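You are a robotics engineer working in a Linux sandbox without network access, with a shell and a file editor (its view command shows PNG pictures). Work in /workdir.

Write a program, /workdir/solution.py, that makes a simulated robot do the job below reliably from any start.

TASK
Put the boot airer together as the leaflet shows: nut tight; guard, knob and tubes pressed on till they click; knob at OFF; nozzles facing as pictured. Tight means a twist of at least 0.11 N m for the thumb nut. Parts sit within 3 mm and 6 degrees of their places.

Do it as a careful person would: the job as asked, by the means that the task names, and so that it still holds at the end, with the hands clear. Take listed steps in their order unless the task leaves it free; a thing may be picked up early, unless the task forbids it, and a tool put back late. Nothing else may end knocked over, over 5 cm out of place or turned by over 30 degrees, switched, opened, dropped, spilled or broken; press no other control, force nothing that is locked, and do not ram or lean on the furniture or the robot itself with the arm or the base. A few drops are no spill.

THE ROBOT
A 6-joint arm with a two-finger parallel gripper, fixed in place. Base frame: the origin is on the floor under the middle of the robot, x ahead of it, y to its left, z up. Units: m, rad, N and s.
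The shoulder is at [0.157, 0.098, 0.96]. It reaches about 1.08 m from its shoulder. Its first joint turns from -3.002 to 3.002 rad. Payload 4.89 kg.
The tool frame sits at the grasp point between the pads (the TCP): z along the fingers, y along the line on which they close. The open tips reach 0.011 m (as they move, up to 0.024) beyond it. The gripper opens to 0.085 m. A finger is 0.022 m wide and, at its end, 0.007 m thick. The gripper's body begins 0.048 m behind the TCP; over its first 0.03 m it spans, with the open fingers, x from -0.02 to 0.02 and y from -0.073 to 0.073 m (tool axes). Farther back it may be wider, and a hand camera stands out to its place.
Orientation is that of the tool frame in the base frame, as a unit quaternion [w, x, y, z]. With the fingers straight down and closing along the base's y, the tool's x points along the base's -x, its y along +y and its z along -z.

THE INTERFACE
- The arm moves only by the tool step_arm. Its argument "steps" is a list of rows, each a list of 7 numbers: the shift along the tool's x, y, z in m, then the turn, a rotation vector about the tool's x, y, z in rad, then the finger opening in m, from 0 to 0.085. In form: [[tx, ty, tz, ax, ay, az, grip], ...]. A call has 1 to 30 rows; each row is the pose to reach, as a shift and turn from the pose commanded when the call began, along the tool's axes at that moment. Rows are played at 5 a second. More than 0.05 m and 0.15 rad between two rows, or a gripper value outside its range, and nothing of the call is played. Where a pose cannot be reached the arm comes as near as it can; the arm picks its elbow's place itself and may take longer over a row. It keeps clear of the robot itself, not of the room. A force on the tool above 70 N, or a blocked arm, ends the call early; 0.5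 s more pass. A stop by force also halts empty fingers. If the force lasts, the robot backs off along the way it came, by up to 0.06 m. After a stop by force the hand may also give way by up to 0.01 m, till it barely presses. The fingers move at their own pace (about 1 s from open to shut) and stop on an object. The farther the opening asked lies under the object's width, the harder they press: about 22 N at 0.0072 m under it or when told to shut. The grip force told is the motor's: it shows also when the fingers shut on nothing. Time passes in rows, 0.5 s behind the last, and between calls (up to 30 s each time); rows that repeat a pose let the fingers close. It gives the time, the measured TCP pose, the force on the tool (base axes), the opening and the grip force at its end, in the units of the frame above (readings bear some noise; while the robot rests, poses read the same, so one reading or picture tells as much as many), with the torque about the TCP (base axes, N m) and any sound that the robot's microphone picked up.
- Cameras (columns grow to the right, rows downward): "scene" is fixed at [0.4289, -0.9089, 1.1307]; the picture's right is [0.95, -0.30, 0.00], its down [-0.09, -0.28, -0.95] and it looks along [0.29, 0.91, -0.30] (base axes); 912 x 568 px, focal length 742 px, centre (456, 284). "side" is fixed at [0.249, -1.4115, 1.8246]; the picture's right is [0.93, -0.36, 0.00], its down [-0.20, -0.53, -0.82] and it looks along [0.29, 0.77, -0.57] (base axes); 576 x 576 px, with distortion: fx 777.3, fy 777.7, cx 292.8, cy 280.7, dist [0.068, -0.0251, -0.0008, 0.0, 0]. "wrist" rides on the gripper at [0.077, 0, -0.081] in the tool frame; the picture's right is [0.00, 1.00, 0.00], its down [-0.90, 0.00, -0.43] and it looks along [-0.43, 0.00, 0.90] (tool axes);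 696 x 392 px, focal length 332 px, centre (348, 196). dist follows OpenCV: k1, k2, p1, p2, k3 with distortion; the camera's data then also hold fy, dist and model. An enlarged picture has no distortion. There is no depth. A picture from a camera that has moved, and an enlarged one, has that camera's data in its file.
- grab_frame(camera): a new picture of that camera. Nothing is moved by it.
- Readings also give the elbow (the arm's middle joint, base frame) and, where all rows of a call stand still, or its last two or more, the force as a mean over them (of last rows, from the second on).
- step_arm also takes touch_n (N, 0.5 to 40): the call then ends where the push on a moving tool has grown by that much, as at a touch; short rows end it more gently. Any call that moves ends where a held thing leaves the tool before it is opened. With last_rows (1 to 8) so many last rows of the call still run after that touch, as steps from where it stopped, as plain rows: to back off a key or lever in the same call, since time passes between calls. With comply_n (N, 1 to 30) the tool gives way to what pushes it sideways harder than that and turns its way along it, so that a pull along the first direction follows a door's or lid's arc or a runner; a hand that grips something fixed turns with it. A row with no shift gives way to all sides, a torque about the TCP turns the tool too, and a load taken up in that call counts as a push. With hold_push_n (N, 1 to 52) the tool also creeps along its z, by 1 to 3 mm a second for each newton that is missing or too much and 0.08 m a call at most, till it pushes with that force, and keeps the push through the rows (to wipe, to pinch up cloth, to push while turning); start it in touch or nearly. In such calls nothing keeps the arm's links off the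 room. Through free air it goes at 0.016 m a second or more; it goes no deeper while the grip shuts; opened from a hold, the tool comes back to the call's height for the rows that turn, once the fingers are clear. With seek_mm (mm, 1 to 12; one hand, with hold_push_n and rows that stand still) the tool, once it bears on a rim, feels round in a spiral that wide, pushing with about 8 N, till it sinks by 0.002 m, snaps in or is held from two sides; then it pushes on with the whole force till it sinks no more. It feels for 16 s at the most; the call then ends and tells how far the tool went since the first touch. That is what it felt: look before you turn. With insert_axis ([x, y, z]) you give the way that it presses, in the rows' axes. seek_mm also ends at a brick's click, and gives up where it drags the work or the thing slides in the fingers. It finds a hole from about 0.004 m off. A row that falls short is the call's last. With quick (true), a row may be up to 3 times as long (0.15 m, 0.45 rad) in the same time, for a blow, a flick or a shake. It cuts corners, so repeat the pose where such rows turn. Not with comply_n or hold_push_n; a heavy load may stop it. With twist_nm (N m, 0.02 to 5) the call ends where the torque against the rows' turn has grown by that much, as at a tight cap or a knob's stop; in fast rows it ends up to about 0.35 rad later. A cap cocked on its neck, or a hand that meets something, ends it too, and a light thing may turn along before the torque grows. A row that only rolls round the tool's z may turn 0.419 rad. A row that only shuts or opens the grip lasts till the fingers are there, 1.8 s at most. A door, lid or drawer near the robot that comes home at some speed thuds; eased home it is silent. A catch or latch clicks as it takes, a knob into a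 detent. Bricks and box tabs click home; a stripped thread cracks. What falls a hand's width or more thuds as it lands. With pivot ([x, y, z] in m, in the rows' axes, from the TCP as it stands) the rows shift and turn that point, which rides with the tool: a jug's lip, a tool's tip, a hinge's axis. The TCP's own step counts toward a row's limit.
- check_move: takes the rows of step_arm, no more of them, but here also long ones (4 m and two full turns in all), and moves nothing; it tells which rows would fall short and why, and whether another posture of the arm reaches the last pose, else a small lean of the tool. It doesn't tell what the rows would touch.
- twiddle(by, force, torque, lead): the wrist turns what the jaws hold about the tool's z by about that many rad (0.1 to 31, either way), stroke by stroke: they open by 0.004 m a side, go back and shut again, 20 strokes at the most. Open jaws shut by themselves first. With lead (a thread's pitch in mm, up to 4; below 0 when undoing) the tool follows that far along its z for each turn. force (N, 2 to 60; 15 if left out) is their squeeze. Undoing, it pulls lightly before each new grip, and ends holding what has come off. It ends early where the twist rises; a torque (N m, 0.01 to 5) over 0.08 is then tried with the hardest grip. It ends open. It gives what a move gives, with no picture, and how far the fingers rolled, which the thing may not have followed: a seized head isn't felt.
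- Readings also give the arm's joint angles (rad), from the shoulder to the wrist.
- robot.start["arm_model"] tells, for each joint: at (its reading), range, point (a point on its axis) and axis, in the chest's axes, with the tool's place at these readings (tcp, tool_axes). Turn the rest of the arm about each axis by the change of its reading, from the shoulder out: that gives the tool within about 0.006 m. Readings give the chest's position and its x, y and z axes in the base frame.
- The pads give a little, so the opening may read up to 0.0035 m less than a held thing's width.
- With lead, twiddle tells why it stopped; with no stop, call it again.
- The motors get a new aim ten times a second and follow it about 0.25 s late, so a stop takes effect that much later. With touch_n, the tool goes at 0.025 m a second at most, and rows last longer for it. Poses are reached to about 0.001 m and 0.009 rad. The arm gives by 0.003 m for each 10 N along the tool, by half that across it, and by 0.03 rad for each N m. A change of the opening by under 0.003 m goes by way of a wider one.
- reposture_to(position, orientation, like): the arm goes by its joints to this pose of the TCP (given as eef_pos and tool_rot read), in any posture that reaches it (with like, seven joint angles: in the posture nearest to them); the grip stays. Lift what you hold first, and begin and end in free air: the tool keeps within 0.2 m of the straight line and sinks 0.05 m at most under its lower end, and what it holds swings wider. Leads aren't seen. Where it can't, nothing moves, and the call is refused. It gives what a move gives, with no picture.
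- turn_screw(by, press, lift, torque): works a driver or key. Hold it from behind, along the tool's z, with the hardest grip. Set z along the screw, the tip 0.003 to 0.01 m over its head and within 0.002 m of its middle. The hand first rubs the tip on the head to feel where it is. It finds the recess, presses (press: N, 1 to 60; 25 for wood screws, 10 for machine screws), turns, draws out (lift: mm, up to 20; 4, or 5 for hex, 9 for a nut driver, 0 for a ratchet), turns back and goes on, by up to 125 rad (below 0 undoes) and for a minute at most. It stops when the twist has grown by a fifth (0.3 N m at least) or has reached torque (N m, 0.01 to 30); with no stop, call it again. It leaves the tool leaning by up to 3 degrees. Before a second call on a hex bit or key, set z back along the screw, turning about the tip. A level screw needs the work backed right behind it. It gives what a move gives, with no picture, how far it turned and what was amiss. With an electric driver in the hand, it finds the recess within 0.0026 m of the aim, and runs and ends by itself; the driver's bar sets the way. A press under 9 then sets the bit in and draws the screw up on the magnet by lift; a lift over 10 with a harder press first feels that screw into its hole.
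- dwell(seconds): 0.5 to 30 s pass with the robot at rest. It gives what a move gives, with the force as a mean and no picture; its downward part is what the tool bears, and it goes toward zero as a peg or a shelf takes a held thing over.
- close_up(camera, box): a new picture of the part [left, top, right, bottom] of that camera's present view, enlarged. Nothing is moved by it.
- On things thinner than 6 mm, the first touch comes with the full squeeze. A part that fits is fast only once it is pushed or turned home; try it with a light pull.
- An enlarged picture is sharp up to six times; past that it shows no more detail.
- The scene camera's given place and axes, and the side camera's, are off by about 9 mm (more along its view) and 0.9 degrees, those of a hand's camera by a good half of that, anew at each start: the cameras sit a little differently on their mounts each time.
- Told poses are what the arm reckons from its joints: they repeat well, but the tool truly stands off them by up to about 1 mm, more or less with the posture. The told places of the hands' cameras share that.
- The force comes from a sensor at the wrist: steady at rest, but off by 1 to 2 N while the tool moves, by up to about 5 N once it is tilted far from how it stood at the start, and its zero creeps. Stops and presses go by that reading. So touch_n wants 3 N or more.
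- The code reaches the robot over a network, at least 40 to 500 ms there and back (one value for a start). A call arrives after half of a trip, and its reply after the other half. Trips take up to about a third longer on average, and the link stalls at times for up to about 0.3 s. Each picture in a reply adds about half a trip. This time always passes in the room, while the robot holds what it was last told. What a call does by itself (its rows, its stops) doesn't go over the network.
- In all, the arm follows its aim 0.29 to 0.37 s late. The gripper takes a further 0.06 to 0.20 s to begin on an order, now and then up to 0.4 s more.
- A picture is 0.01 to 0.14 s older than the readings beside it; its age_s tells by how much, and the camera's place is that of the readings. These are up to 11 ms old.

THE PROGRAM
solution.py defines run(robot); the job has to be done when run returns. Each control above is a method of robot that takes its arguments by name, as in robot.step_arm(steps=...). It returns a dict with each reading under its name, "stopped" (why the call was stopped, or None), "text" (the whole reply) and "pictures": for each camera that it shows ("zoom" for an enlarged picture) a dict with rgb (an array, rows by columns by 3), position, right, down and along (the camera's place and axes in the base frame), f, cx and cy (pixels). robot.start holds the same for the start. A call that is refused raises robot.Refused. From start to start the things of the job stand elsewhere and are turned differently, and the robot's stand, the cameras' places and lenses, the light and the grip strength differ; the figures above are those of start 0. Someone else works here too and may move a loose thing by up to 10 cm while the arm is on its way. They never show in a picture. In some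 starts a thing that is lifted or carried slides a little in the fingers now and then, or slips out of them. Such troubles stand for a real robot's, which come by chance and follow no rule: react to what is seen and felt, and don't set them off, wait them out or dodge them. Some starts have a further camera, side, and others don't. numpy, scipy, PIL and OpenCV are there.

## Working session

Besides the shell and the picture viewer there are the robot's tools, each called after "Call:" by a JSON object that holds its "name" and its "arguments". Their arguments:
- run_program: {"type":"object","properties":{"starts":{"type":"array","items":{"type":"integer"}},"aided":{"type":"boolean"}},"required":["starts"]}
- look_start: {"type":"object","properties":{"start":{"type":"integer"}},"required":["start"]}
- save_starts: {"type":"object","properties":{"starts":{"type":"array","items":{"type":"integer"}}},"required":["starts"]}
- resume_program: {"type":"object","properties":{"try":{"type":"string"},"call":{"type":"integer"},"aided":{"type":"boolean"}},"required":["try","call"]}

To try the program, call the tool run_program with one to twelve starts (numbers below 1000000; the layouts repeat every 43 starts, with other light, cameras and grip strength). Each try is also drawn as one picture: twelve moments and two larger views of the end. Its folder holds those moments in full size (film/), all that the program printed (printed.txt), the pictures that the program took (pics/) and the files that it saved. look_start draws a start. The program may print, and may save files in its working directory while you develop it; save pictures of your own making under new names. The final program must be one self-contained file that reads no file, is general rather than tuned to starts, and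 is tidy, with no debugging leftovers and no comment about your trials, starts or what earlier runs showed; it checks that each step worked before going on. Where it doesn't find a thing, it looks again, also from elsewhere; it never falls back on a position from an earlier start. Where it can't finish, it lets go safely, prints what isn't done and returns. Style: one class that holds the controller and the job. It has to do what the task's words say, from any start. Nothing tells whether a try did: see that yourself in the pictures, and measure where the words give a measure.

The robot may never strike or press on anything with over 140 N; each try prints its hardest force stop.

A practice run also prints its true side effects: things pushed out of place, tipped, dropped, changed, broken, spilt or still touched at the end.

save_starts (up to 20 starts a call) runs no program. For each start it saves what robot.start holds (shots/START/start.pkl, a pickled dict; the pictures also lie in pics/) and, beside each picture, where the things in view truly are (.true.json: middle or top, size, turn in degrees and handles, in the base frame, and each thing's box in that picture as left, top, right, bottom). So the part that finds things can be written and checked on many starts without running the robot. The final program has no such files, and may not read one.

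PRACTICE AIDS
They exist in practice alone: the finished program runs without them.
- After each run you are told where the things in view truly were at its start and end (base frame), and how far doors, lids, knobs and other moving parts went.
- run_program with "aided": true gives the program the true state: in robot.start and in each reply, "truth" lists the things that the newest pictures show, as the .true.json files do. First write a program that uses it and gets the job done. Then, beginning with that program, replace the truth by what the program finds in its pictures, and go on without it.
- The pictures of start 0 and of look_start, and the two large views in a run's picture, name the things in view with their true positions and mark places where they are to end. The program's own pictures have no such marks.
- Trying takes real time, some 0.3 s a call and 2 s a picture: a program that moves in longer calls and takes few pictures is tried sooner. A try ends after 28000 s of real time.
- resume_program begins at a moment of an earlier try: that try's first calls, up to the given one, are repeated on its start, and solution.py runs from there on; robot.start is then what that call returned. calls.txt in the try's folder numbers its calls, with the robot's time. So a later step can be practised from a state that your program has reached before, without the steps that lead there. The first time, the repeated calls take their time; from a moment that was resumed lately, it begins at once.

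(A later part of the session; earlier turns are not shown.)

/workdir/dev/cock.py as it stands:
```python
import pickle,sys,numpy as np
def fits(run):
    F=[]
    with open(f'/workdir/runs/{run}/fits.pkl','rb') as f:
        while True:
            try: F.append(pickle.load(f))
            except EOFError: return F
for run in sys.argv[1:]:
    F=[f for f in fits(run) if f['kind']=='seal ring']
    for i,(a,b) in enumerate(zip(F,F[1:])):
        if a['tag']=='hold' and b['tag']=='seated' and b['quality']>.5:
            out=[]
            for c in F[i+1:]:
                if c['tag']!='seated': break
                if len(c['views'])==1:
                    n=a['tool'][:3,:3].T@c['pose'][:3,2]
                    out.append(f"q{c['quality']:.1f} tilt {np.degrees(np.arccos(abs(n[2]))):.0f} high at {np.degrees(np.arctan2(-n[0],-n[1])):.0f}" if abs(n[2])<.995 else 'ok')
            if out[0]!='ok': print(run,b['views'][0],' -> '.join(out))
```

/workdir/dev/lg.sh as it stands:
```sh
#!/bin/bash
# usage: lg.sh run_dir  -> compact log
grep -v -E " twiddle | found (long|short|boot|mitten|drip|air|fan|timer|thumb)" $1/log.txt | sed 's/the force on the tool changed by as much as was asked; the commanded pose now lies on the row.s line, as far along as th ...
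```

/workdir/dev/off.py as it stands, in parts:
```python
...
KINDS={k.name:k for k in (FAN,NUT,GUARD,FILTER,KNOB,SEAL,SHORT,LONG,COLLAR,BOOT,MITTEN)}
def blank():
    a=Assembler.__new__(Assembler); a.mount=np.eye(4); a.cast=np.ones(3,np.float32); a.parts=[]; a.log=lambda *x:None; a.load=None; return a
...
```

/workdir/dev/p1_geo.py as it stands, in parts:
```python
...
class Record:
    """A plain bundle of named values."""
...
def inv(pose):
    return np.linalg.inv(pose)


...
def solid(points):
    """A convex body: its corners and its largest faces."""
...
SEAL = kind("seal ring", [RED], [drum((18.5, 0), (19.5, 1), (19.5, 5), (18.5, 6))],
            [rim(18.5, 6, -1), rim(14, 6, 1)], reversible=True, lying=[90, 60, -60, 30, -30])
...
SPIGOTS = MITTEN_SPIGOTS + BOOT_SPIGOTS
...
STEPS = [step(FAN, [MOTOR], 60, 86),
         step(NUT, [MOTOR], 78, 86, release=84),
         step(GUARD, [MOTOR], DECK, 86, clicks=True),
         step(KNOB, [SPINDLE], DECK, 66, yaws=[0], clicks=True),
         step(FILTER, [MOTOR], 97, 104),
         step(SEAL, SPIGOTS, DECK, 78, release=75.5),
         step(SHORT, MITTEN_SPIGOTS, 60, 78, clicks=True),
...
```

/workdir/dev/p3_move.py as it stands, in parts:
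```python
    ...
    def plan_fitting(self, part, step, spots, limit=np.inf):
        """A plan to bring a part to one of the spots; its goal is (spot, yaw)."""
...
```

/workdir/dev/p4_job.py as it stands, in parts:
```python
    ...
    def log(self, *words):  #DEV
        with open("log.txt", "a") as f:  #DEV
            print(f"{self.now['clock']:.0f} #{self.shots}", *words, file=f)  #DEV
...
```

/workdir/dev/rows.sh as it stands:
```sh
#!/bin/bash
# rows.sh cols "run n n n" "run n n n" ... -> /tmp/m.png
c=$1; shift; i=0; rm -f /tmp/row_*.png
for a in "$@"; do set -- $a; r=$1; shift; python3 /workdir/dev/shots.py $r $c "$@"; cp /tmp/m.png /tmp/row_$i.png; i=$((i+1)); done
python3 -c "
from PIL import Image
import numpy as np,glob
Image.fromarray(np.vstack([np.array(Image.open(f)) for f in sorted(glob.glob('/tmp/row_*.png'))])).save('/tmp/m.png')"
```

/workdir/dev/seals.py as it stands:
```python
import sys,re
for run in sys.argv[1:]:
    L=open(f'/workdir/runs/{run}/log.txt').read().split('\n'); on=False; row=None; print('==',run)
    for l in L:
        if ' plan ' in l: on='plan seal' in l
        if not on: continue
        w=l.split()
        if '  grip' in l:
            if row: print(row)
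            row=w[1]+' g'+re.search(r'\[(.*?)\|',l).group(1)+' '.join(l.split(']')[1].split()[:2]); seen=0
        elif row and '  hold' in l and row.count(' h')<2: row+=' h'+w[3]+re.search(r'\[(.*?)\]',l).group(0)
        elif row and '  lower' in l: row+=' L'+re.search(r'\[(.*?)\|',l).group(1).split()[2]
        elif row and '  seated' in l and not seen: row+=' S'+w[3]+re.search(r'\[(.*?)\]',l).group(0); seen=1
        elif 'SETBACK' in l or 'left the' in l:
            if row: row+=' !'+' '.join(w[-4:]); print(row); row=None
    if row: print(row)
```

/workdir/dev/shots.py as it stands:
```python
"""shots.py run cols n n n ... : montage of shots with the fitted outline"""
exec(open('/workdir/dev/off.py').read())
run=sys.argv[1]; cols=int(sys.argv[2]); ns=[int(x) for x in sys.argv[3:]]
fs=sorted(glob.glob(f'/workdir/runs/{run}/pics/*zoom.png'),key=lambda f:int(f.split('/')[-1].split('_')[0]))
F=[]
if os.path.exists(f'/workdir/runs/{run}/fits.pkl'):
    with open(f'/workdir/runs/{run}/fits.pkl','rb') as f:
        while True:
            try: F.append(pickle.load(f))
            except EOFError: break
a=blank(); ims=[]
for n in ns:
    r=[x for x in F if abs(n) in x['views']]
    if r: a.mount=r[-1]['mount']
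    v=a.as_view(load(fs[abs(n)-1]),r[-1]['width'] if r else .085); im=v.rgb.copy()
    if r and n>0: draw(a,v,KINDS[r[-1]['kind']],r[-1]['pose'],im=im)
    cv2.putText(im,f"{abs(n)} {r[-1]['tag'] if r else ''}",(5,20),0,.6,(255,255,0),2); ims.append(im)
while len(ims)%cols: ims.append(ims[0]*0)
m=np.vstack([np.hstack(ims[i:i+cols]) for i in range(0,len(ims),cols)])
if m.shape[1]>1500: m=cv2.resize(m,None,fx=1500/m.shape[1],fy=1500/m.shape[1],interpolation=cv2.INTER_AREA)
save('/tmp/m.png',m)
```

Call:
{"name": "run_program", "arguments": {"starts": [1,2,5,14]}}

```text
start 1: the program crashed; ended at 48 s after 32 calls; force stops 0; side effects: none; picture: runs/016_start1/film.png
truly, at the start (base frame, m): heater base middle [0.624, 0.045, 0.793], turned -89.0 degrees; fan wheel middle [0.42, 0.214, 0.759], turned 102.0 degrees; air filter middle [0.43, -0.067, 0.758], turned -84.0 degrees; seal ring middle [0.407, 0.351, 0.761], turned -89.0 degrees; boot nozzle middle [0.572, 0.489, 0.779], turned 73.0 degrees; drip collar middle [0.62, 0.321, 0.758], turned 125.0 degrees; seal ring middle [0.417, -0.269, 0.761], turned -89.0 degrees; boot nozzle middle [0.396, -0.14, 0.779], turned 86.0 degrees; drip collar middle [0.497, -0.17, 0.758], turned 121.0 degrees; seal ring middle [0.408, 0.276, 0.761], turned -89.0 degrees; mitten nozzle middle [0.589, 0.238, 0.789], turned -174.0 degrees; seal ring middle [0.416, -0.194, 0.761], turned -89.0 degrees; mitten nozzle middle [0.552, -0.343, 0.789], turned -44.0 degrees; thumb nut middle [0.609, 0.418, 0.755], turned -68.0 degrees; fan guard middle [0.378, 0.028, 0.775], turned 67.0 degrees; timer knob middle [0.355, -0.066, 0.755], turned -144.0 degrees
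truly, at the end (base frame, m): heater base middle [0.624, 0.045, 0.793], turned -89.0 degrees; fan wheel middle [0.42, 0.214, 0.759], turned 102.0 degrees; air filter middle [0.43, -0.067, 0.758], turned -84.0 degrees; seal ring middle [0.407, 0.351, 0.761], turned -89.0 degrees; boot nozzle middle [0.572, 0.489, 0.779], turned 73.0 degrees; drip collar middle [0.62, 0.321, 0.758], turned 125.0 degrees; seal ring middle [0.417, -0.269, 0.761], turned -89.0 degrees; boot nozzle middle [0.396, -0.14, 0.779], turned 86.0 degrees; drip collar middle [0.497, -0.17, 0.758], turned 121.0 degrees; seal ring middle [0.408, 0.276, 0.761], turned -89.0 degrees; mitten nozzle middle [0.589, 0.238, 0.789], turned -174.0 degrees; seal ring middle [0.416, -0.194, 0.761], turned -89.0 degrees; mitten nozzle middle [0.552, -0.343, 0.789], turned -44.0 degrees; thumb nut middle [0.609, 0.418, 0.755], turned -68.0 degrees; fan guard middle [0.378, 0.028, 0.775], turned 67.0 degrees; timer knob middle [0.355, -0.066, 0.755], turned -144.0 degrees
Traceback (most recent call last):
  File "solution.py", line 1530, in run
    Assembler(robot).work()
    ~~~~~~~~~~~~~~~~~~~~~^^
  File "solution.py", line 1518, in work
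    if os.path.exists("/workdir/dev/hook.py"): exec(open("/workdir/dev/hook.py").read(), globals()); hook(self)  #DEV
                                                                                                     ~~~~^^^^^^
  File "<string>", line 7, in hook
  File "solution.py", line 1170, in pick
    part, views = plan.part, []
                  ^^^^^^^^^
AttributeError: 'NoneType' object has no attribute 'part'

start 2: the program crashed; ended at 60 s after 32 calls; force stops 0; side effects: none; picture: runs/016_start2/film.png
truly, at the start (base frame, m): heater base middle [0.625, -0.015, 0.793], turned -90.0 degrees; fan wheel middle [0.591, 0.202, 0.759], turned 43.0 degrees; air filter middle [0.367, 0.034, 0.758], turned 23.0 degrees; seal ring middle [0.413, 0.295, 0.761], turned -90.0 degrees; boot nozzle middle [0.391, 0.419, 0.779], turned -175.0 degrees; drip collar middle [0.509, 0.465, 0.748], turned 164.0 degrees; seal ring middle [0.413, -0.325, 0.761], turned -90.0 degrees; boot nozzle middle [0.452, -0.085, 0.779], turned -86.0 degrees; drip collar middle [0.506, -0.436, 0.758], turned -45.0 degrees; seal ring middle [0.413, 0.22, 0.761], turned -90.0 degrees; mitten nozzle middle [0.799, 0.279, 0.755], turned 67.0 degrees; seal ring middle [0.413, -0.25, 0.761], turned -90.0 degrees; mitten nozzle middle [0.414, -0.176, 0.789], turned 109.0 degrees; thumb nut middle [0.583, 0.275, 0.755], turned 33.0 degrees; fan guard middle [0.457, 0.122, 0.775], turned -172.0 degrees; timer knob middle [0.375, -0.03, 0.759], turned 93.0 degrees
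truly, at the end (base frame, m): heater base middle [0.625, -0.015, 0.793], turned -90.0 degrees; fan wheel middle [0.591, 0.202, 0.759], turned 43.0 degrees; air filter middle [0.367, 0.034, 0.758], turned 23.0 degrees; seal ring middle [0.413, 0.295, 0.761], turned -90.0 degrees; boot nozzle middle [0.391, 0.419, 0.779], turned -175.0 degrees; drip collar middle [0.509, 0.465, 0.748], turned 164.0 degrees; seal ring middle [0.413, -0.325, 0.761], turned -90.0 degrees; boot nozzle middle [0.452, -0.085, 0.779], turned -86.0 degrees; drip collar middle [0.506, -0.436, 0.758], turned -45.0 degrees; seal ring middle [0.413, 0.22, 0.761], turned -90.0 degrees; mitten nozzle middle [0.799, 0.279, 0.755], turned 67.0 degrees; seal ring middle [0.413, -0.25, 0.761], turned -90.0 degrees; mitten nozzle middle [0.414, -0.176, 0.789], turned 109.0 degrees; thumb nut middle [0.583, 0.275, 0.755], turned 33.0 degrees; fan guard middle [0.457, 0.122, 0.775], turned -172.0 degrees; timer knob middle [0.375, -0.03, 0.759], turned 93.0 degrees
Traceback (most recent call last):
  File "solution.py", line 1530, in run
    Assembler(robot).work()
    ~~~~~~~~~~~~~~~~~~~~~^^
  File "solution.py", line 1518, in work
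    if os.path.exists("/workdir/dev/hook.py"): exec(open("/workdir/dev/hook.py").read(), globals()); hook(self)  #DEV
                                                                                                     ~~~~^^^^^^
  File "<string>", line 7, in hook
  File "solution.py", line 1170, in pick
    part, views = plan.part, []
                  ^^^^^^^^^
AttributeError: 'NoneType' object has no attribute 'part'

start 5: the program crashed; ended at 56 s after 32 calls; force stops 0; side effects: none; picture: runs/016_start5/film.png
truly, at the start (base frame, m): heater base middle [0.625, -0.015, 0.793], turned -90.0 degrees; fan wheel middle [0.628, 0.309, 0.759], turned 84.0 degrees; air filter middle [0.417, -0.08, 0.758], turned 163.0 degrees; seal ring middle [0.413, 0.295, 0.761], turned -90.0 degrees; boot nozzle middle [0.55, 0.191, 0.779], turned 111.0 degrees; drip collar middle [0.378, 0.406, 0.758], turned -12.0 degrees; seal ring middle [0.413, -0.325, 0.761], turned -90.0 degrees; boot nozzle middle [0.72, -0.239, 0.779], turned -8.0 degrees; drip collar middle [0.546, -0.438, 0.758], turned -13.0 degrees; seal ring middle [0.413, 0.22, 0.761], turned -90.0 degrees; mitten nozzle middle [0.719, 0.215, 0.789], turned -91.0 degrees; seal ring middle [0.413, -0.25, 0.761], turned -90.0 degrees; mitten nozzle middle [0.496, -0.254, 0.789], turned -113.0 degrees; thumb nut middle [0.49, 0.246, 0.755], turned 163.0 degrees; fan guard middle [0.48, 0.044, 0.775], turned -172.0 degrees; timer knob middle [0.375, -0.192, 0.759], turned 9.0 degrees
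truly, at the end (base frame, m): heater base middle [0.625, -0.015, 0.793], turned -90.0 degrees; fan wheel middle [0.628, 0.309, 0.759], turned 84.0 degrees; air filter middle [0.417, -0.08, 0.758], turned 163.0 degrees; seal ring middle [0.413, 0.295, 0.761], turned -90.0 degrees; boot nozzle middle [0.55, 0.191, 0.779], turned 111.0 degrees; drip collar middle [0.378, 0.406, 0.758], turned -12.0 degrees; seal ring middle [0.413, -0.325, 0.761], turned -90.0 degrees; boot nozzle middle [0.72, -0.239, 0.779], turned -8.0 degrees; drip collar middle [0.546, -0.438, 0.758], turned -13.0 degrees; seal ring middle [0.413, 0.22, 0.761], turned -90.0 degrees; mitten nozzle middle [0.719, 0.215, 0.789], turned -91.0 degrees; seal ring middle [0.413, -0.25, 0.761], turned -90.0 degrees; mitten nozzle middle [0.496, -0.254, 0.789], turned -113.0 degrees; thumb nut middle [0.49, 0.246, 0.755], turned 163.0 degrees; fan guard middle [0.48, 0.044, 0.775], turned -172.0 degrees; timer knob middle [0.375, -0.192, 0.759], turned 9.0 degrees
Traceback (most recent call last):
  File "solution.py", line 1530, in run
    Assembler(robot).work()
    ~~~~~~~~~~~~~~~~~~~~~^^
  File "solution.py", line 1518, in work
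    if os.path.exists("/workdir/dev/hook.py"): exec(open("/workdir/dev/hook.py").read(), globals()); hook(self)  #DEV
                                                                                                     ~~~~^^^^^^
  File "<string>", line 7, in hook
  File "solution.py", line 1170, in pick
    part, views = plan.part, []
                  ^^^^^^^^^
AttributeError: 'NoneType' object has no attribute 'part'

start 14: the program crashed; ended at 58 s after 32 calls; force stops 0; side effects: none; picture: runs/016_start14/film.png
truly, at the start (base frame, m): heater base middle [0.675, 0.085, 0.793], turned -90.0 degrees; fan wheel middle [0.528, 0.22, 0.759], turned -90.0 degrees; air filter middle [0.525, 0.03, 0.758], turned 100.0 degrees; seal ring middle [0.463, 0.395, 0.761], turned -90.0 degrees; boot nozzle middle [0.722, 0.416, 0.779], turned 4.0 degrees; drip collar middle [0.578, 0.519, 0.758], turned 81.0 degrees; seal ring middle [0.463, -0.225, 0.761], turned -90.0 degrees; boot nozzle middle [0.7, -0.148, 0.779], turned 81.0 degrees; drip collar middle [0.528, -0.372, 0.756], turned -104.0 degrees; seal ring middle [0.463, 0.32, 0.761], turned -90.0 degrees; mitten nozzle middle [0.495, 0.472, 0.789], turned 168.0 degrees; seal ring middle [0.463, -0.15, 0.761], turned -90.0 degrees; mitten nozzle middle [0.462, 0.042, 0.789], turned -87.0 degrees; thumb nut middle [0.532, -0.07, 0.755], turned 66.0 degrees; fan guard middle [0.458, 0.117, 0.775], turned 171.0 degrees; timer knob middle [0.548, -0.253, 0.759], turned -34.0 degrees
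truly, at the end (base frame, m): heater base middle [0.675, 0.085, 0.793], turned -90.0 degrees; fan wheel middle [0.528, 0.22, 0.759], turned -90.0 degrees; air filter middle [0.525, 0.03, 0.758], turned 100.0 degrees; seal ring middle [0.463, 0.395, 0.761], turned -90.0 degrees; boot nozzle middle [0.722, 0.416, 0.779], turned 4.0 degrees; drip collar middle [0.578, 0.519, 0.758], turned 81.0 degrees; seal ring middle [0.463, -0.225, 0.761], turned -90.0 degrees; boot nozzle middle [0.7, -0.148, 0.779], turned 81.0 degrees; drip collar middle [0.528, -0.372, 0.756], turned -104.0 degrees; seal ring middle [0.463, 0.32, 0.761], turned -90.0 degrees; mitten nozzle middle [0.495, 0.472, 0.789], turned 168.0 degrees; seal ring middle [0.463, -0.15, 0.761], turned -90.0 degrees; mitten nozzle middle [0.462, 0.042, 0.789], turned -87.0 degrees; thumb nut middle [0.532, -0.07, 0.755], turned 66.0 degrees; fan guard middle [0.458, 0.117, 0.775], turned 171.0 degrees; timer knob middle [0.548, -0.253, 0.759], turned -34.0 degrees
Traceback (most recent call last):
  File "solution.py", line 1530, in run
    Assembler(robot).work()
    ~~~~~~~~~~~~~~~~~~~~~^^
  File "solution.py", line 1518, in work
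    if os.path.exists("/workdir/dev/hook.py"): exec(open("/workdir/dev/hook.py").read(), globals()); hook(self)  #DEV
                                                                                                     ~~~~^^^^^^
  File "<string>", line 7, in hook
  File "solution.py", line 1170, in pick
    part, views = plan.part, []
                  ^^^^^^^^^
AttributeError: 'NoneType' object has no attribute 'part'
```

```bash
cd /workdir; export OMP_NUM_THREADS=1; python3 dev/seals.py 016_start{1,2,5,14} | cut -c1-200; python3 dev/cock.py 016_start{1,2,5,14}
```

```text
== 016_start1
== 016_start2
== 016_start5
== 016_start14Traceback (most recent call last):
  File "/workdir/dev/cock.py", line 9, in <module>
    F=[f for f in fits(run) if f['kind']=='seal ring']
                  ~~~~^^^^^
  File "/workdir/dev/cock.py", line 4, in fits
    with open(f'/workdir/runs/{run}/fits.pkl','rb') as f:
         ~~~~^^^^^^^^^^^^^^^^^^^^^^^^^^^^^^^^^^^^^^
FileNotFoundError: [Errno 2] No such file or directory: '/workdir/runs/016_start1/fits.pkl'
```

```bash
cd /workdir; export OMP_NUM_THREADS=1; sed -i 's/release=75.5)/release=76.5)/' dev/p1_geo.py; bash dev/build.sh; cat dev/t_job.py dev/fake.py; cat > /tmp/t.py <<'E'
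exec(open('/workdir/dev/off.py').read())
exec(open('/workdir/dev/cock.py').read().split('for run')[0])
f=fits('013_start14'); f=[x for x in f if x['kind']=='seal ring'][0]
a=blank(); a.base=a.board=f['base']; a.leaflet=[solid(p) for p in f['leaflet']]; a.parts=[Record(kind=KINDS[k],pose=p,seat=s) for k,p,s in f['parts']]; a.doubt=0; a.chance=np.random.default_rng(0)
p=[p for p in a.parts if p.kind is SEAL][0]
print(a.plan_fitting(p,STEPS[5],SPIGOTS).info)
E
python3 /tmp/t.py
```

```text
1530 solution.py
# dry run of the job logic on stored worlds with a kinematic robot and perfect vision
exec(open('/workdir/dev/off.py').read()); exec(open('/workdir/dev/fake.py').read())
class F(Fake):
    def rep(s):
        r=super().rep(); r.update(heard='snap',text='',grip_force=0,contact_force=0,ft_torque=0)
        if s.held: r['gripper_width']=s.w+.008
        return r
    held=False
    def step_arm(s,steps,**k):
        if not any(steps[0][:6]) and len(steps)==2 and steps[0][6]!=s.w: s.held=steps[0][6]<s.w
        return super().step_arm(steps,**k)
    def twiddle(s,**k): r=s.rep(); r['stopped']='torque asked'; r['text']='tight'; return r
def dry(W,s=0):
    a=Assembler(F(s)); out=[]
    def log(*w):
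        if w[0]=='SETBACK' or (w[0]=='plan' and (w[2]>5 or w[4]=='aside')): out.append(' '.join(map(str,w[1:])))
    a.log=log; a.keep=lambda *x:None; a.refit=lambda part,start,*x:(start,1.0)
    def gb():
        a.base,L,P=W; a.board=a.base; a.leaflet=moved(L,LEAFLET_STAND)
        a.parts=[Record(kind=KINDS[n],pose=a.settled(KINDS[n],p,9,4),seat=None) for n,p in P]
    a.get_bearings=gb; a.find_parts=lambda v:None; t=time.time()
    with contextlib.redirect_stdout(io.StringIO()) as o: a.work()
    return f'{time.time()-t:.0f}s sim {a.robot.t:.0f}',out,o.getvalue()[-60:].strip()
if __name__=='__main__':
    os.chdir('/tmp')
    for s in STARTS[int(sys.argv[1])::2]: print(s,*dry(pickle.load(open(f'/tmp/w{s}.pkl','rb')),s),flush=True)
# kinematic stand-in for the robot: checks row limits, gives stored pictures
class Fake:
    class Refused(Exception): pass
    def __init__(s,i):
        s.start=pickle.load(open(f'/workdir/shots/{i}/start.pkl','rb')); q=s.start['tool_rot']
        s.T=shift(s.start['eef_pos']); s.T[:3,:3]=Rotation.from_quat([*q[1:],q[0]]).as_matrix(); s.t=0; s.w=.085
    def rep(s):
        q=Rotation.from_matrix(s.T[:3,:3]).as_quat()
        return {'stopped':None,'clock':round(s.t,1),'eef_pos':s.T[:3,3].round(4),'tool_rot':np.round([q[3],*q[:3]],3),'gripper_width':s.w,'joint angles':posture(s.T)}
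    def step_arm(s,steps,**k):
        assert len(steps)<=30; T0=s.T; P=np.eye(4)
        for r in steps:
            N=shift(r[:3])@turn(r[3:6]); assert norm(N[:3,3]-P[:3,3])<=.05 and norm(rotvec(inv(P)@N))<=.15,(r,); P=N; s.t+=.2
        s.T=T0@P; s.t+=.8; s.w=r[6]; return s.rep()
    def close_up(s,camera,box):
        p=dict(s.start['pictures']['wrist']); C=s.T@CAMERA; p.update(position=C[:3,3],right=C[:3,0],down=C[:3,1],along=C[:3,2]); return {'pictures':{'zoom':p}}
(0, 0.0, 0, 20)
```

Call:
{"name": "run_program", "arguments": {"starts": [1,2,5,14]}}

```text
start 1: the program ran to its end; ended at 157 s after 83 calls; force stops 0; side effects: bd seal2 is still touched; picture: runs/017_start1/film.png
truly, at the start (base frame, m): heater base middle [0.624, 0.045, 0.793], turned -89.0 degrees; fan wheel middle [0.42, 0.214, 0.759], turned 102.0 degrees; air filter middle [0.43, -0.067, 0.758], turned -84.0 degrees; seal ring middle [0.407, 0.351, 0.761], turned -89.0 degrees; boot nozzle middle [0.572, 0.489, 0.779], turned 73.0 degrees; drip collar middle [0.62, 0.321, 0.758], turned 125.0 degrees; seal ring middle [0.417, -0.269, 0.761], turned -89.0 degrees; boot nozzle middle [0.396, -0.14, 0.779], turned 86.0 degrees; drip collar middle [0.497, -0.17, 0.758], turned 121.0 degrees; seal ring middle [0.408, 0.276, 0.761], turned -89.0 degrees; mitten nozzle middle [0.589, 0.238, 0.789], turned -174.0 degrees; seal ring middle [0.416, -0.194, 0.761], turned -89.0 degrees; mitten nozzle middle [0.552, -0.343, 0.789], turned -44.0 degrees; thumb nut middle [0.609, 0.418, 0.755], turned -68.0 degrees; fan guard middle [0.378, 0.028, 0.775], turned 67.0 degrees; timer knob middle [0.355, -0.066, 0.755], turned -144.0 degrees
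truly, at the end (base frame, m): heater base middle [0.624, 0.045, 0.793], turned -89.0 degrees; fan wheel middle [0.42, 0.214, 0.759], turned 102.0 degrees; air filter middle [0.43, -0.067, 0.758], turned -84.0 degrees; seal ring middle [0.516, 0.235, 0.753], turned -81.0 degrees; boot nozzle middle [0.572, 0.489, 0.779], turned 73.0 degrees; drip collar middle [0.62, 0.321, 0.758], turned 125.0 degrees; seal ring middle [0.604, 0.181, 0.822], turned -74.0 degrees; boot nozzle middle [0.396, -0.14, 0.779], turned 86.0 degrees; drip collar middle [0.497, -0.17, 0.758], turned 121.0 degrees; seal ring middle [0.501, 0.083, 1.097], turned -163.0 degrees; mitten nozzle middle [0.589, 0.238, 0.789], turned -174.0 degrees; seal ring middle [0.416, -0.194, 0.761], turned -89.0 degrees; mitten nozzle middle [0.552, -0.343, 0.789], turned -44.0 degrees; thumb nut middle [0.609, 0.418, 0.755], turned -68.0 degrees; fan guard middle [0.378, 0.028, 0.775], turned 67.0 degrees; timer knob middle [0.355, -0.066, 0.755], turned -144.0 degrees
Stopped: hook end.
Not fitted: 1 fan wheel, 1 thumb nut, 1 fan guard, 1 timer knob, 1 air filter, 4 seal ring, 2 short tube, 2 long tube, 2 drip collar, 2 mitten nozzle, 2 boot nozzle.

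start 2: the program ran to its end; ended at 391 s after 193 calls; force stops 0; side effects: bd seal3 is still touched; picture: runs/017_start2/film.png
truly, at the start (base frame, m): heater base middle [0.625, -0.015, 0.793], turned -90.0 degrees; fan wheel middle [0.591, 0.202, 0.759], turned 43.0 degrees; air filter middle [0.367, 0.034, 0.758], turned 23.0 degrees; seal ring middle [0.413, 0.295, 0.761], turned -90.0 degrees; boot nozzle middle [0.391, 0.419, 0.779], turned -175.0 degrees; drip collar middle [0.509, 0.465, 0.748], turned 164.0 degrees; seal ring middle [0.413, -0.325, 0.761], turned -90.0 degrees; boot nozzle middle [0.452, -0.085, 0.779], turned -86.0 degrees; drip collar middle [0.506, -0.436, 0.758], turned -45.0 degrees; seal ring middle [0.413, 0.22, 0.761], turned -90.0 degrees; mitten nozzle middle [0.799, 0.279, 0.755], turned 67.0 degrees; seal ring middle [0.413, -0.25, 0.761], turned -90.0 degrees; mitten nozzle middle [0.414, -0.176, 0.789], turned 109.0 degrees; thumb nut middle [0.583, 0.275, 0.755], turned 33.0 degrees; fan guard middle [0.457, 0.122, 0.775], turned -172.0 degrees; timer knob middle [0.375, -0.03, 0.759], turned 93.0 degrees
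truly, at the end (base frame, m): heater base middle [0.625, -0.015, 0.793], turned -90.0 degrees; fan wheel middle [0.591, 0.202, 0.759], turned 43.0 degrees; air filter middle [0.367, 0.034, 0.758], turned 23.0 degrees; seal ring middle [0.603, -0.136, 0.824], turned -100.0 degrees; boot nozzle middle [0.391, 0.419, 0.779], turned -175.0 degrees; drip collar middle [0.509, 0.465, 0.748], turned 164.0 degrees; seal ring middle [0.606, 0.113, 0.807], turned -90.0 degrees; boot nozzle middle [0.452, -0.085, 0.779], turned -86.0 degrees; drip collar middle [0.506, -0.436, 0.758], turned -45.0 degrees; seal ring middle [0.674, 0.047, 0.807], turned -90.0 degrees; mitten nozzle middle [0.799, 0.279, 0.755], turned 67.0 degrees; seal ring middle [0.5, 0.051, 1.11], turned -135.0 degrees; mitten nozzle middle [0.414, -0.176, 0.789], turned 109.0 degrees; thumb nut middle [0.583, 0.275, 0.755], turned 33.0 degrees; fan guard middle [0.457, 0.122, 0.775], turned -172.0 degrees; timer knob middle [0.375, -0.03, 0.759], turned 93.0 degrees
Stopped: hook end.
Not fitted: 1 fan wheel, 1 thumb nut, 1 fan guard, 1 timer knob, 1 air filter, 2 seal ring, 2 short tube, 2 long tube, 2 drip collar, 2 mitten nozzle, 2 boot nozzle.

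start 5: the program ran to its end; ended at 175 s after 85 calls; force stops 0; side effects: bd seal2 is still touched; picture: runs/017_start5/film.png
truly, at the start (base frame, m): heater base middle [0.625, -0.015, 0.793], turned -90.0 degrees; fan wheel middle [0.628, 0.309, 0.759], turned 84.0 degrees; air filter middle [0.417, -0.08, 0.758], turned 163.0 degrees; seal ring middle [0.413, 0.295, 0.761], turned -90.0 degrees; boot nozzle middle [0.55, 0.191, 0.779], turned 111.0 degrees; drip collar middle [0.378, 0.406, 0.758], turned -12.0 degrees; seal ring middle [0.413, -0.325, 0.761], turned -90.0 degrees; boot nozzle middle [0.72, -0.239, 0.779], turned -8.0 degrees; drip collar middle [0.546, -0.438, 0.758], turned -13.0 degrees; seal ring middle [0.413, 0.22, 0.761], turned -90.0 degrees; mitten nozzle middle [0.719, 0.215, 0.789], turned -91.0 degrees; seal ring middle [0.413, -0.25, 0.761], turned -90.0 degrees; mitten nozzle middle [0.496, -0.254, 0.789], turned -113.0 degrees; thumb nut middle [0.49, 0.246, 0.755], turned 163.0 degrees; fan guard middle [0.48, 0.044, 0.775], turned -172.0 degrees; timer knob middle [0.375, -0.192, 0.759], turned 9.0 degrees
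truly, at the end (base frame, m): heater base middle [0.625, -0.015, 0.793], turned -90.0 degrees; fan wheel middle [0.628, 0.309, 0.759], turned 84.0 degrees; air filter middle [0.417, -0.08, 0.758], turned 163.0 degrees; seal ring middle [0.413, 0.296, 0.761], turned -90.0 degrees; boot nozzle middle [0.55, 0.191, 0.779], turned 111.0 degrees; drip collar middle [0.378, 0.406, 0.758], turned -12.0 degrees; seal ring middle [0.669, 0.119, 0.807], turned -142.0 degrees; boot nozzle middle [0.72, -0.239, 0.779], turned -8.0 degrees; drip collar middle [0.546, -0.438, 0.758], turned -13.0 degrees; seal ring middle [0.5, 0.048, 1.111], turned -134.0 degrees; mitten nozzle middle [0.719, 0.215, 0.789], turned -91.0 degrees; seal ring middle [0.414, -0.238, 0.759], turned -86.0 degrees; mitten nozzle middle [0.496, -0.254, 0.789], turned -113.0 degrees; thumb nut middle [0.49, 0.246, 0.755], turned 163.0 degrees; fan guard middle [0.48, 0.044, 0.775], turned -172.0 degrees; timer knob middle [0.375, -0.192, 0.759], turned 9.0 degrees
Stopped: hook end.
Not fitted: 1 fan wheel, 1 thumb nut, 1 fan guard, 1 timer knob, 1 air filter, 4 seal ring, 2 short tube, 2 long tube, 2 drip collar, 2 mitten nozzle, 2 boot nozzle.

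start 14: the program ran to its end; ended at 290 s after 146 calls; force stops 0; side effects: bd seal0 is still touched; picture: runs/017_start14/film.png
truly, at the start (base frame, m): heater base middle [0.675, 0.085, 0.793], turned -90.0 degrees; fan wheel middle [0.528, 0.22, 0.759], turned -90.0 degrees; air filter middle [0.525, 0.03, 0.758], turned 100.0 degrees; seal ring middle [0.463, 0.395, 0.761], turned -90.0 degrees; boot nozzle middle [0.722, 0.416, 0.779], turned 4.0 degrees; drip collar middle [0.578, 0.519, 0.758], turned 81.0 degrees; seal ring middle [0.463, -0.225, 0.761], turned -90.0 degrees; boot nozzle middle [0.7, -0.148, 0.779], turned 81.0 degrees; drip collar middle [0.528, -0.372, 0.756], turned -104.0 degrees; seal ring middle [0.463, 0.32, 0.761], turned -90.0 degrees; mitten nozzle middle [0.495, 0.472, 0.789], turned 168.0 degrees; seal ring middle [0.463, -0.15, 0.761], turned -90.0 degrees; mitten nozzle middle [0.462, 0.042, 0.789], turned -87.0 degrees; thumb nut middle [0.532, -0.07, 0.755], turned 66.0 degrees; fan guard middle [0.458, 0.117, 0.775], turned 171.0 degrees; timer knob middle [0.548, -0.253, 0.759], turned -34.0 degrees
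truly, at the end (base frame, m): heater base middle [0.675, 0.085, 0.793], turned -90.0 degrees; fan wheel middle [0.528, 0.22, 0.759], turned -90.0 degrees; air filter middle [0.525, 0.03, 0.758], turned 100.0 degrees; seal ring middle [0.499, 0.083, 1.096], turned -106.0 degrees; boot nozzle middle [0.722, 0.416, 0.779], turned 4.0 degrees; drip collar middle [0.578, 0.519, 0.758], turned 81.0 degrees; seal ring middle [0.655, 0.213, 0.807], turned -88.0 degrees; boot nozzle middle [0.7, -0.148, 0.779], turned 81.0 degrees; drip collar middle [0.528, -0.372, 0.756], turned -104.0 degrees; seal ring middle [0.463, 0.32, 0.761], turned -90.0 degrees; mitten nozzle middle [0.495, 0.472, 0.789], turned 168.0 degrees; seal ring middle [0.655, -0.043, 0.807], turned -88.0 degrees; mitten nozzle middle [0.462, 0.042, 0.789], turned -87.0 degrees; thumb nut middle [0.532, -0.07, 0.755], turned 66.0 degrees; fan guard middle [0.458, 0.117, 0.775], turned 171.0 degrees; timer knob middle [0.548, -0.253, 0.759], turned -34.0 degrees
Stopped: hook end.
Not fitted: 1 fan wheel, 1 thumb nut, 1 fan guard, 1 timer knob, 1 air filter, 2 seal ring, 2 short tube, 2 long tube, 2 drip collar, 2 mitten nozzle, 2 boot nozzle.
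```

```bash
cd /workdir; export OMP_NUM_THREADS=1; python3 dev/seals.py 017_start{1,2,5,14} | cut -c1-200; python3 dev/cock.py 017_start{1,2,5,14}
```

```text
== 017_start1
#18 g0.2 0.3 -1.3 0.0119 12.3 !None [-0.7, 0.2, -0.1]
#20 g-0.0 0.3 -1.2 0.0119 11.8 !thud [0.0, -1.1, -0.2]
#22 g0.4 0.4 -0.2 0.0115 11.9 h0.79[0.9 -0.1 0.1 | -0.3 -0.3 0.0] L78.9 S0.13[1.5 -1.9 18.7 | -24.6 2.7 1.0] !not on its seat
== 017_start2
#18 g-0.3 0.0 0.8 0.0119 18.7 h0.82[0.4 -0.0 -0.1 | 1.9 -0.2 0.0] L79.1 S0.88[-0.1 -0.1 17.0 | -14.3 17.1 -1.2]
#25 g0.3 -0.4 0.2 0.0119 19.4 h0.81[-0.1 0.4 -0.0 | 2.1 0.5 -0.0] L79.5 S0.85[-0.2 1.4 17.7 | -38.3 -9.9 2.1]
#40 g-0.4 -0.5 -0.3 0.0116 18.6 h0.76[0.5 -1.2 0.4 | -1.8 -1.7 0.0] L78.7 S0.85[0.7 0.1 18.4 | -8.9 27.5 6.7]
#47 g-0.4 -0.1 0.5 0.0112 18.2 h0.8[0.0 0.1 -0.3 | 0.9 1.2 -0.0] L79.1 S0.12[-0.0 0.8 21.0 | -5.4 11.1 -0.5] !not on its seat
== 017_start5
#18 g0.8 0.3 -0.4 0.0111 16.4 !None [-0.1, -0.4, 0.4]
#20 g0.7 0.4 -0.6 0.012 15.7 !slipped from the fingers
#22 g0.4 -0.0 -0.3 0.0115 18.9 !None [-0.5, 0.4, 0.3]
#24 g0.4 0.8 0.4 0.0111 16.7 h0.8[-0.1 0.4 0.2 | 0.8 0.7 -0.0] L79.0 S0.13[-0.2 1.2 23.1 | -2.5 8.4 -0.1] !not on its seat
== 017_start14
#18 g-0.2 0.0 0.2 0.012 14.4 h0.81[0.2 0.2 0.3 | 2.5 -0.4 0.0] L78.7 S0.86[0.5 0.3 17.8 | -22.2 16.1 -1.1]
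#25 g-0.2 -0.1 -0.4 0.0116 11.1 h0.83[0.2 0.4 0.8 | 2.3 0.3 -0.0] L78.8 S0.86[0.4 1.1 17.6 | -29.3 17.9 2.0]
#35 g0.8 0.1 -0.9 0.0116 11.8 h0.81[0.2 -0.4 0.4 | -0.4 -0.8 0.0] L79.0 S0.13[0.4 -0.5 22.0 | -4.8 12.2 -1.1] !not on its seat
017_start2 20 q0.9 tilt 22 high at 129 -> ok
017_start2 27 q0.9 tilt 39 high at -164 -> q0.8 tilt 49 high at -164 -> q0.8 tilt 53 high at -164 -> q0.8 tilt 55 high at -165
017_start2 42 q0.8 tilt 29 high at 111 -> ok
017_start14 20 q0.9 tilt 28 high at 144 -> ok
017_start14 27 q0.9 tilt 34 high at 150 -> q0.9 tilt 22 high at 161 -> ok
```

```bash
cd /workdir; export OMP_NUM_THREADS=1; cat > dev/phase.py <<'E'
import sys,re,numpy as np
exec(open('/workdir/dev/cock.py').read().split('for run')[0])
rows=[]
for run in sys.argv[1:]:
    F=[f for f in fits(run) if f['kind']=='seal ring']
    L=open(f'/workdir/runs/{run}/log.txt').read().split('\n'); on=False; row=None
    for l in L:
        if ' plan ' in l: on='plan seal' in l and '(0,' in l; row=None
        if not on: continue
        w=l.split()
        if '  grip' in l:
            f=[f for f in F if f['tag']=='inspect' and f['views'][-1]==int(w[1][1:])][0]
            p=np.linalg.inv(f['base'])@f['pose']
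            if abs(p[0,3]+.212)>.0015 or min(abs(abs(p[1,3])-.235),abs(abs(p[1,3])-.31))>.0015: continue
            y=(np.linalg.inv(f['base'])@f['tool'])[:3,1]
            row=[round(np.degrees(np.arctan2(-y[0],y[1]))/1.25)*1.25%360,float(l.split(']')[1].split()[0])*1e3,float(l.split(']')[1].split()[1]),run[1:3]+'/'+run[9:],'?']; rows.append(row)
        elif row and row[4]=='?':
            if '  seated' in l:
                v=[float(x) for x in re.search(r'\[(.*?)\]',l).group(1).replace('|','').split()]
                row[4]='STUCK' if float(w[3])<.3 else 'ok' if v[2]<3 else f'c{np.hypot(v[3],v[4]):.0f}'
            elif 'SETBACK' in l: row[4]='SLIP' if 'slipped' in l or 'left the' in l else '-'
for ph in sorted(set(r[0]%90 for r in rows)):
    print(ph,'|',' '.join(f"{r[1]:.1f}/{r[2]:.0f}:{r[4]}" for r in rows if r[0]%90==ph))
E
python3 dev/phase.py 012_start17 013_start{0,1,2,5,6,7,8,9,10,13,14,18}; echo; python3 dev/phase.py 015_start{1,2,5,14,7}; echo;  python3 dev/phase.py 017_start{1,2,5,14}
```

```text
0.0 | 11.5/33:ok 11.5/32:ok 11.5/32:ok 11.5/27:ok 11.5/27:ok 11.5/30:ok 11.5/31:c22 11.5/27:ok 11.5/27:ok 11.5/25:ok 11.5/36:c18 11.7/17:SLIP 11.5/24:ok 11.5/24:ok 11.5/23:ok 11.5/23:ok 11.5/26:c21 11.5/26:ok 12.0/15:ok 12.0/16:ok 12.0/16:ok 12.0/16:ok 12.2/19:ok 12.2/18:c15 12.2/16:ok 12.2/18:ok
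1.25 | 12.1/17:ok 12.1/17:ok 12.1/17:ok
15.0 | 11.1/24:c21 11.1/28:c20 11.2/19:c28 11.6/16:c28
28.75 | 11.9/18:-
45.0 | 11.2/41:STUCK 11.2/18:SLIP
58.75 | 11.9/22:c25
60.0 | 11.5/35:ok 11.5/29:- 11.5/23:c19 11.5/23:c19 12.0/16:c22
73.75 | 11.2/23:STUCK 11.5/23:-
75.0 | 11.2/41:STUCK 11.2/28:STUCK 11.2/22:c19
88.75 | 12.0/17:ok 12.0/15:c22 12.0/14:ok 12.0/14:ok

0.0 | 10.9/10:SLIP 11.6/30:ok 7.6/0:SLIP 11.5/25:ok 7.6/0:SLIP 8.0/0:SLIP 4.8/5:SLIP 12.0/9:ok 11.5/16:ok 11.5/23:ok 12.0/16:ok
15.0 | 11.1/18:c15 10.4/11:SLIP
28.75 | 11.5/22:ok 11.9/9:ok
45.0 | 11.6/9:c16 11.5/10:c21
73.75 | 10.4/6:ok
75.0 | 10.9/12:ok
88.75 | 11.5/11:c28

0.0 | 11.9/19:c22 11.9/19:c40 11.6/19:c29 12.0/16:SLIP 11.5/19:SLIP 12.0/14:c27 11.6/11:c34
15.0 | 11.1/16:SLIP 11.6/12:STUCK
28.75 | 11.9/12:SLIP
45.0 | 11.2/18:STUCK 11.1/17:STUCK
73.75 | 11.5/12:STUCK
88.75 | 11.9/12:SLIP
```

```bash
cd /workdir
for r in 017_start1 017_start5 015_start2 015_start14; do grep -E -A3 "  grip" runs/$r/log.txt | grep -E "grip|left the|slipped" | cut -c1-120; done; grep -v close_up runs/017_start5/calls.txt | sed -n 17,30p | cut -c1-200; dev/lg.sh runs/017_start2 | sed -n '/#27 /,/#33 /p' | cut -c1-120
```

```text
83 #18   grip [0.2 0.3 -1.3 | 0.0 0.2 0.0] 0.0119 12.3 [-0.7, 0.4, 0.3]
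90 #18     stopped in row 19: the held thing left the tool; the commanded pose is now the measured one None [-0.7, 0.2, 
90 #18 SETBACK a move ended early (stopped in row 19: the held thing left the tool; the commanded pose is now the measur
103 #20   grip [-0.0 0.3 -1.2 | -0.5 -0.0 -0.0] 0.0119 11.8 [0.0, 0.5, -0.3]
109 #20     stopped in row 13: the held thing left the tool; the commanded pose is now the measured one thud [0.0, -1.1,
109 #20 SETBACK a move ended early (stopped in row 13: the held thing left the tool; the commanded pose is now the measu
122 #22   grip [0.4 0.4 -0.2 | 0.2 -0.2 -0.3] 0.0115 11.9 [-0.3, 0.4, 0.0]
90 #18   grip [0.8 0.3 -0.4 | -0.3 -0.0 0.3] 0.0111 16.4 [-0.3, 0.1, 0.7]
97 #18     stopped in row 19: the held thing left the tool; the commanded pose is now the measured one None [-0.1, -0.4,
97 #18 SETBACK a move ended early (stopped in row 19: the held thing left the tool; the commanded pose is now the measur
113 #20   grip [0.7 0.4 -0.6 | 0.3 0.1 -0.4] 0.012 15.7 [0.6, 0.4, 0.6]
115 #20 SETBACK the seal ring slipped from the fingers
132 #22   grip [0.4 -0.0 -0.3 | -0.2 0.2 0.1] 0.0115 18.9 [0.0, -0.2, 0.1]
134 #22     stopped in row 8: the held thing left the tool; the commanded pose is now the measured one None [-0.5, 0.4, 
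134 #22 SETBACK the seal ring slipped from the fingers
149 #24   grip [0.4 0.8 0.4 | 0.0 0.0 0.3] 0.0111 16.7 [-0.4, -0.6, 0.5]
116 #28   grip [-0.4 -0.1 -1.5 | 0.1 -0.1 -0.3] 0.0109 9.7 [0.5, 0.3, 2.2]
117 #28     stopped in row 3: the held thing left the tool; the commanded pose is now the measured one None [0.0, -0.7, 
117 #28 SETBACK the seal ring slipped from the fingers
134 #30   grip [-0.4 0.5 -0.8 | 0.0 -0.1 0.1] 0.0116 29.9 [-0.1, -0.7, 0.2]
168 #36   grip [0.7 0.3 -1.7 | 0.0 -0.1 0.1] 0.0076 0.1 [0.4, -0.5, 0.4]
171 #36 SETBACK the seal ring slipped from the fingers
186 #38   grip [-0.0 -0.4 -0.2 | 0.0 0.0 -0.4] 0.0116 9.4 [-0.2, -0.5, -0.2]
111 #28   grip [-0.1 0.3 -2.7 | -0.3 0.4 -0.1] 0.008 0.0 [0.0, 0.1, -0.1]
114 #28 SETBACK the seal ring slipped from the fingers
128 #30   grip [-0.3 0.3 -3.3 | 0.1 0.4 -0.1] 0.0048 4.9 [-0.6, 1.1, 5.2]
129 #30     stopped in row 3: the held thing left the tool; the commanded pose is now the measured one None [-0.1, 0.1, 
129 #30 SETBACK the seal ring slipped from the fingers
146 #32   grip [-0.0 0.7 -2.8 | 0.3 -0.3 -0.2] 0.0104 10.6 [-0.3, 0.4, 0.1]
148 #32     stopped in row 6: the held thing left the tool; the commanded pose is now the measured one None [-0.1, -0.1,
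148 #32 SETBACK the seal ring slipped from the fingers
160 #34   grip [-0.8 0.2 -1.1 | 0.0 0.1 -0.1] 0.012 8.6 [0.0, 0.0, -0.2]
33 78.7 s step_arm
35 80.9 s step_arm
37 82.7 s step_arm
38 85.7 s step_arm
39 87.0 s step_arm
40 88.3 s step_arm
41 90.0 s step_arm
42 92.5 s step_arm
43 97.3 s step_arm
44 101.4 s step_arm
46 103.6 s step_arm
48 105.5 s step_arm
49 108.5 s step_arm
50 109.7 s step_arm
178 #27   seated 0.85 [-0.2 1.4 17.7 | -38.3 -9.9 2.1]
181 #28   seated 0.89 [-0.2 1.4 17.8 | -38.5 -9.9 2.0]
185 #29   seated 0.87 [-0.2 1.4 17.9 | -38.5 -9.9 2.3]
194 #29   unhook [-0.0 -0.9 -0.9 | -0.2 0.1 0.2]
196 #29   unhook [0.0 0.9 0.9 | -0.1 -0.0 -0.2]
197 #29   unhook [-0.3 -0.7 0.1 | 0.4 0.1 0.1]
204 #29     stopped in row 8: touch None [-0.5, -1.3, 1.1]
204 #29   pushed [-0.3 -0.1 -85.2 | 0.2 -0.3 0.1]
207 #30   seated 0.78 [-0.4 3.1 17.4 | -48.1 -11.5 0.3]
210 #31   seated 0.82 [-0.5 3.1 17.5 | -48.2 -11.5 0.2]
214 #32   seated 0.81 [-0.5 3.1 17.4 | -48.3 -11.6 0.3]
222 #32   unhook [-0.3 -0.0 0.2 | 0.1 -0.1 -0.1]
223 #32   unhook [-0.2 -0.1 0.0 | -0.0 -0.1 -0.1]
225 #32   unhook [-0.2 0.0 0.0 | 0.1 -0.1 -0.1]
232 #32   pushed [-0.2 -0.0 -77.7 | -0.3 -0.1 -0.2]
239 #32     stopped in row 11: touch None [-0.6, 1.5, -0.9]
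239 #32   pushed [-0.4 0.9 -65.5 | 0.3 -0.0 -0.2]
242 #33   seated 0.77 [-0.6 3.9 17.5 | -51.4 -11.8 -0.1]
```

```bash
cd /workdir; export OMP_NUM_THREADS=1; dev/rows.sh 4 "017_start2 -27 -29 -30 -32"
```

```text
(no output)
```

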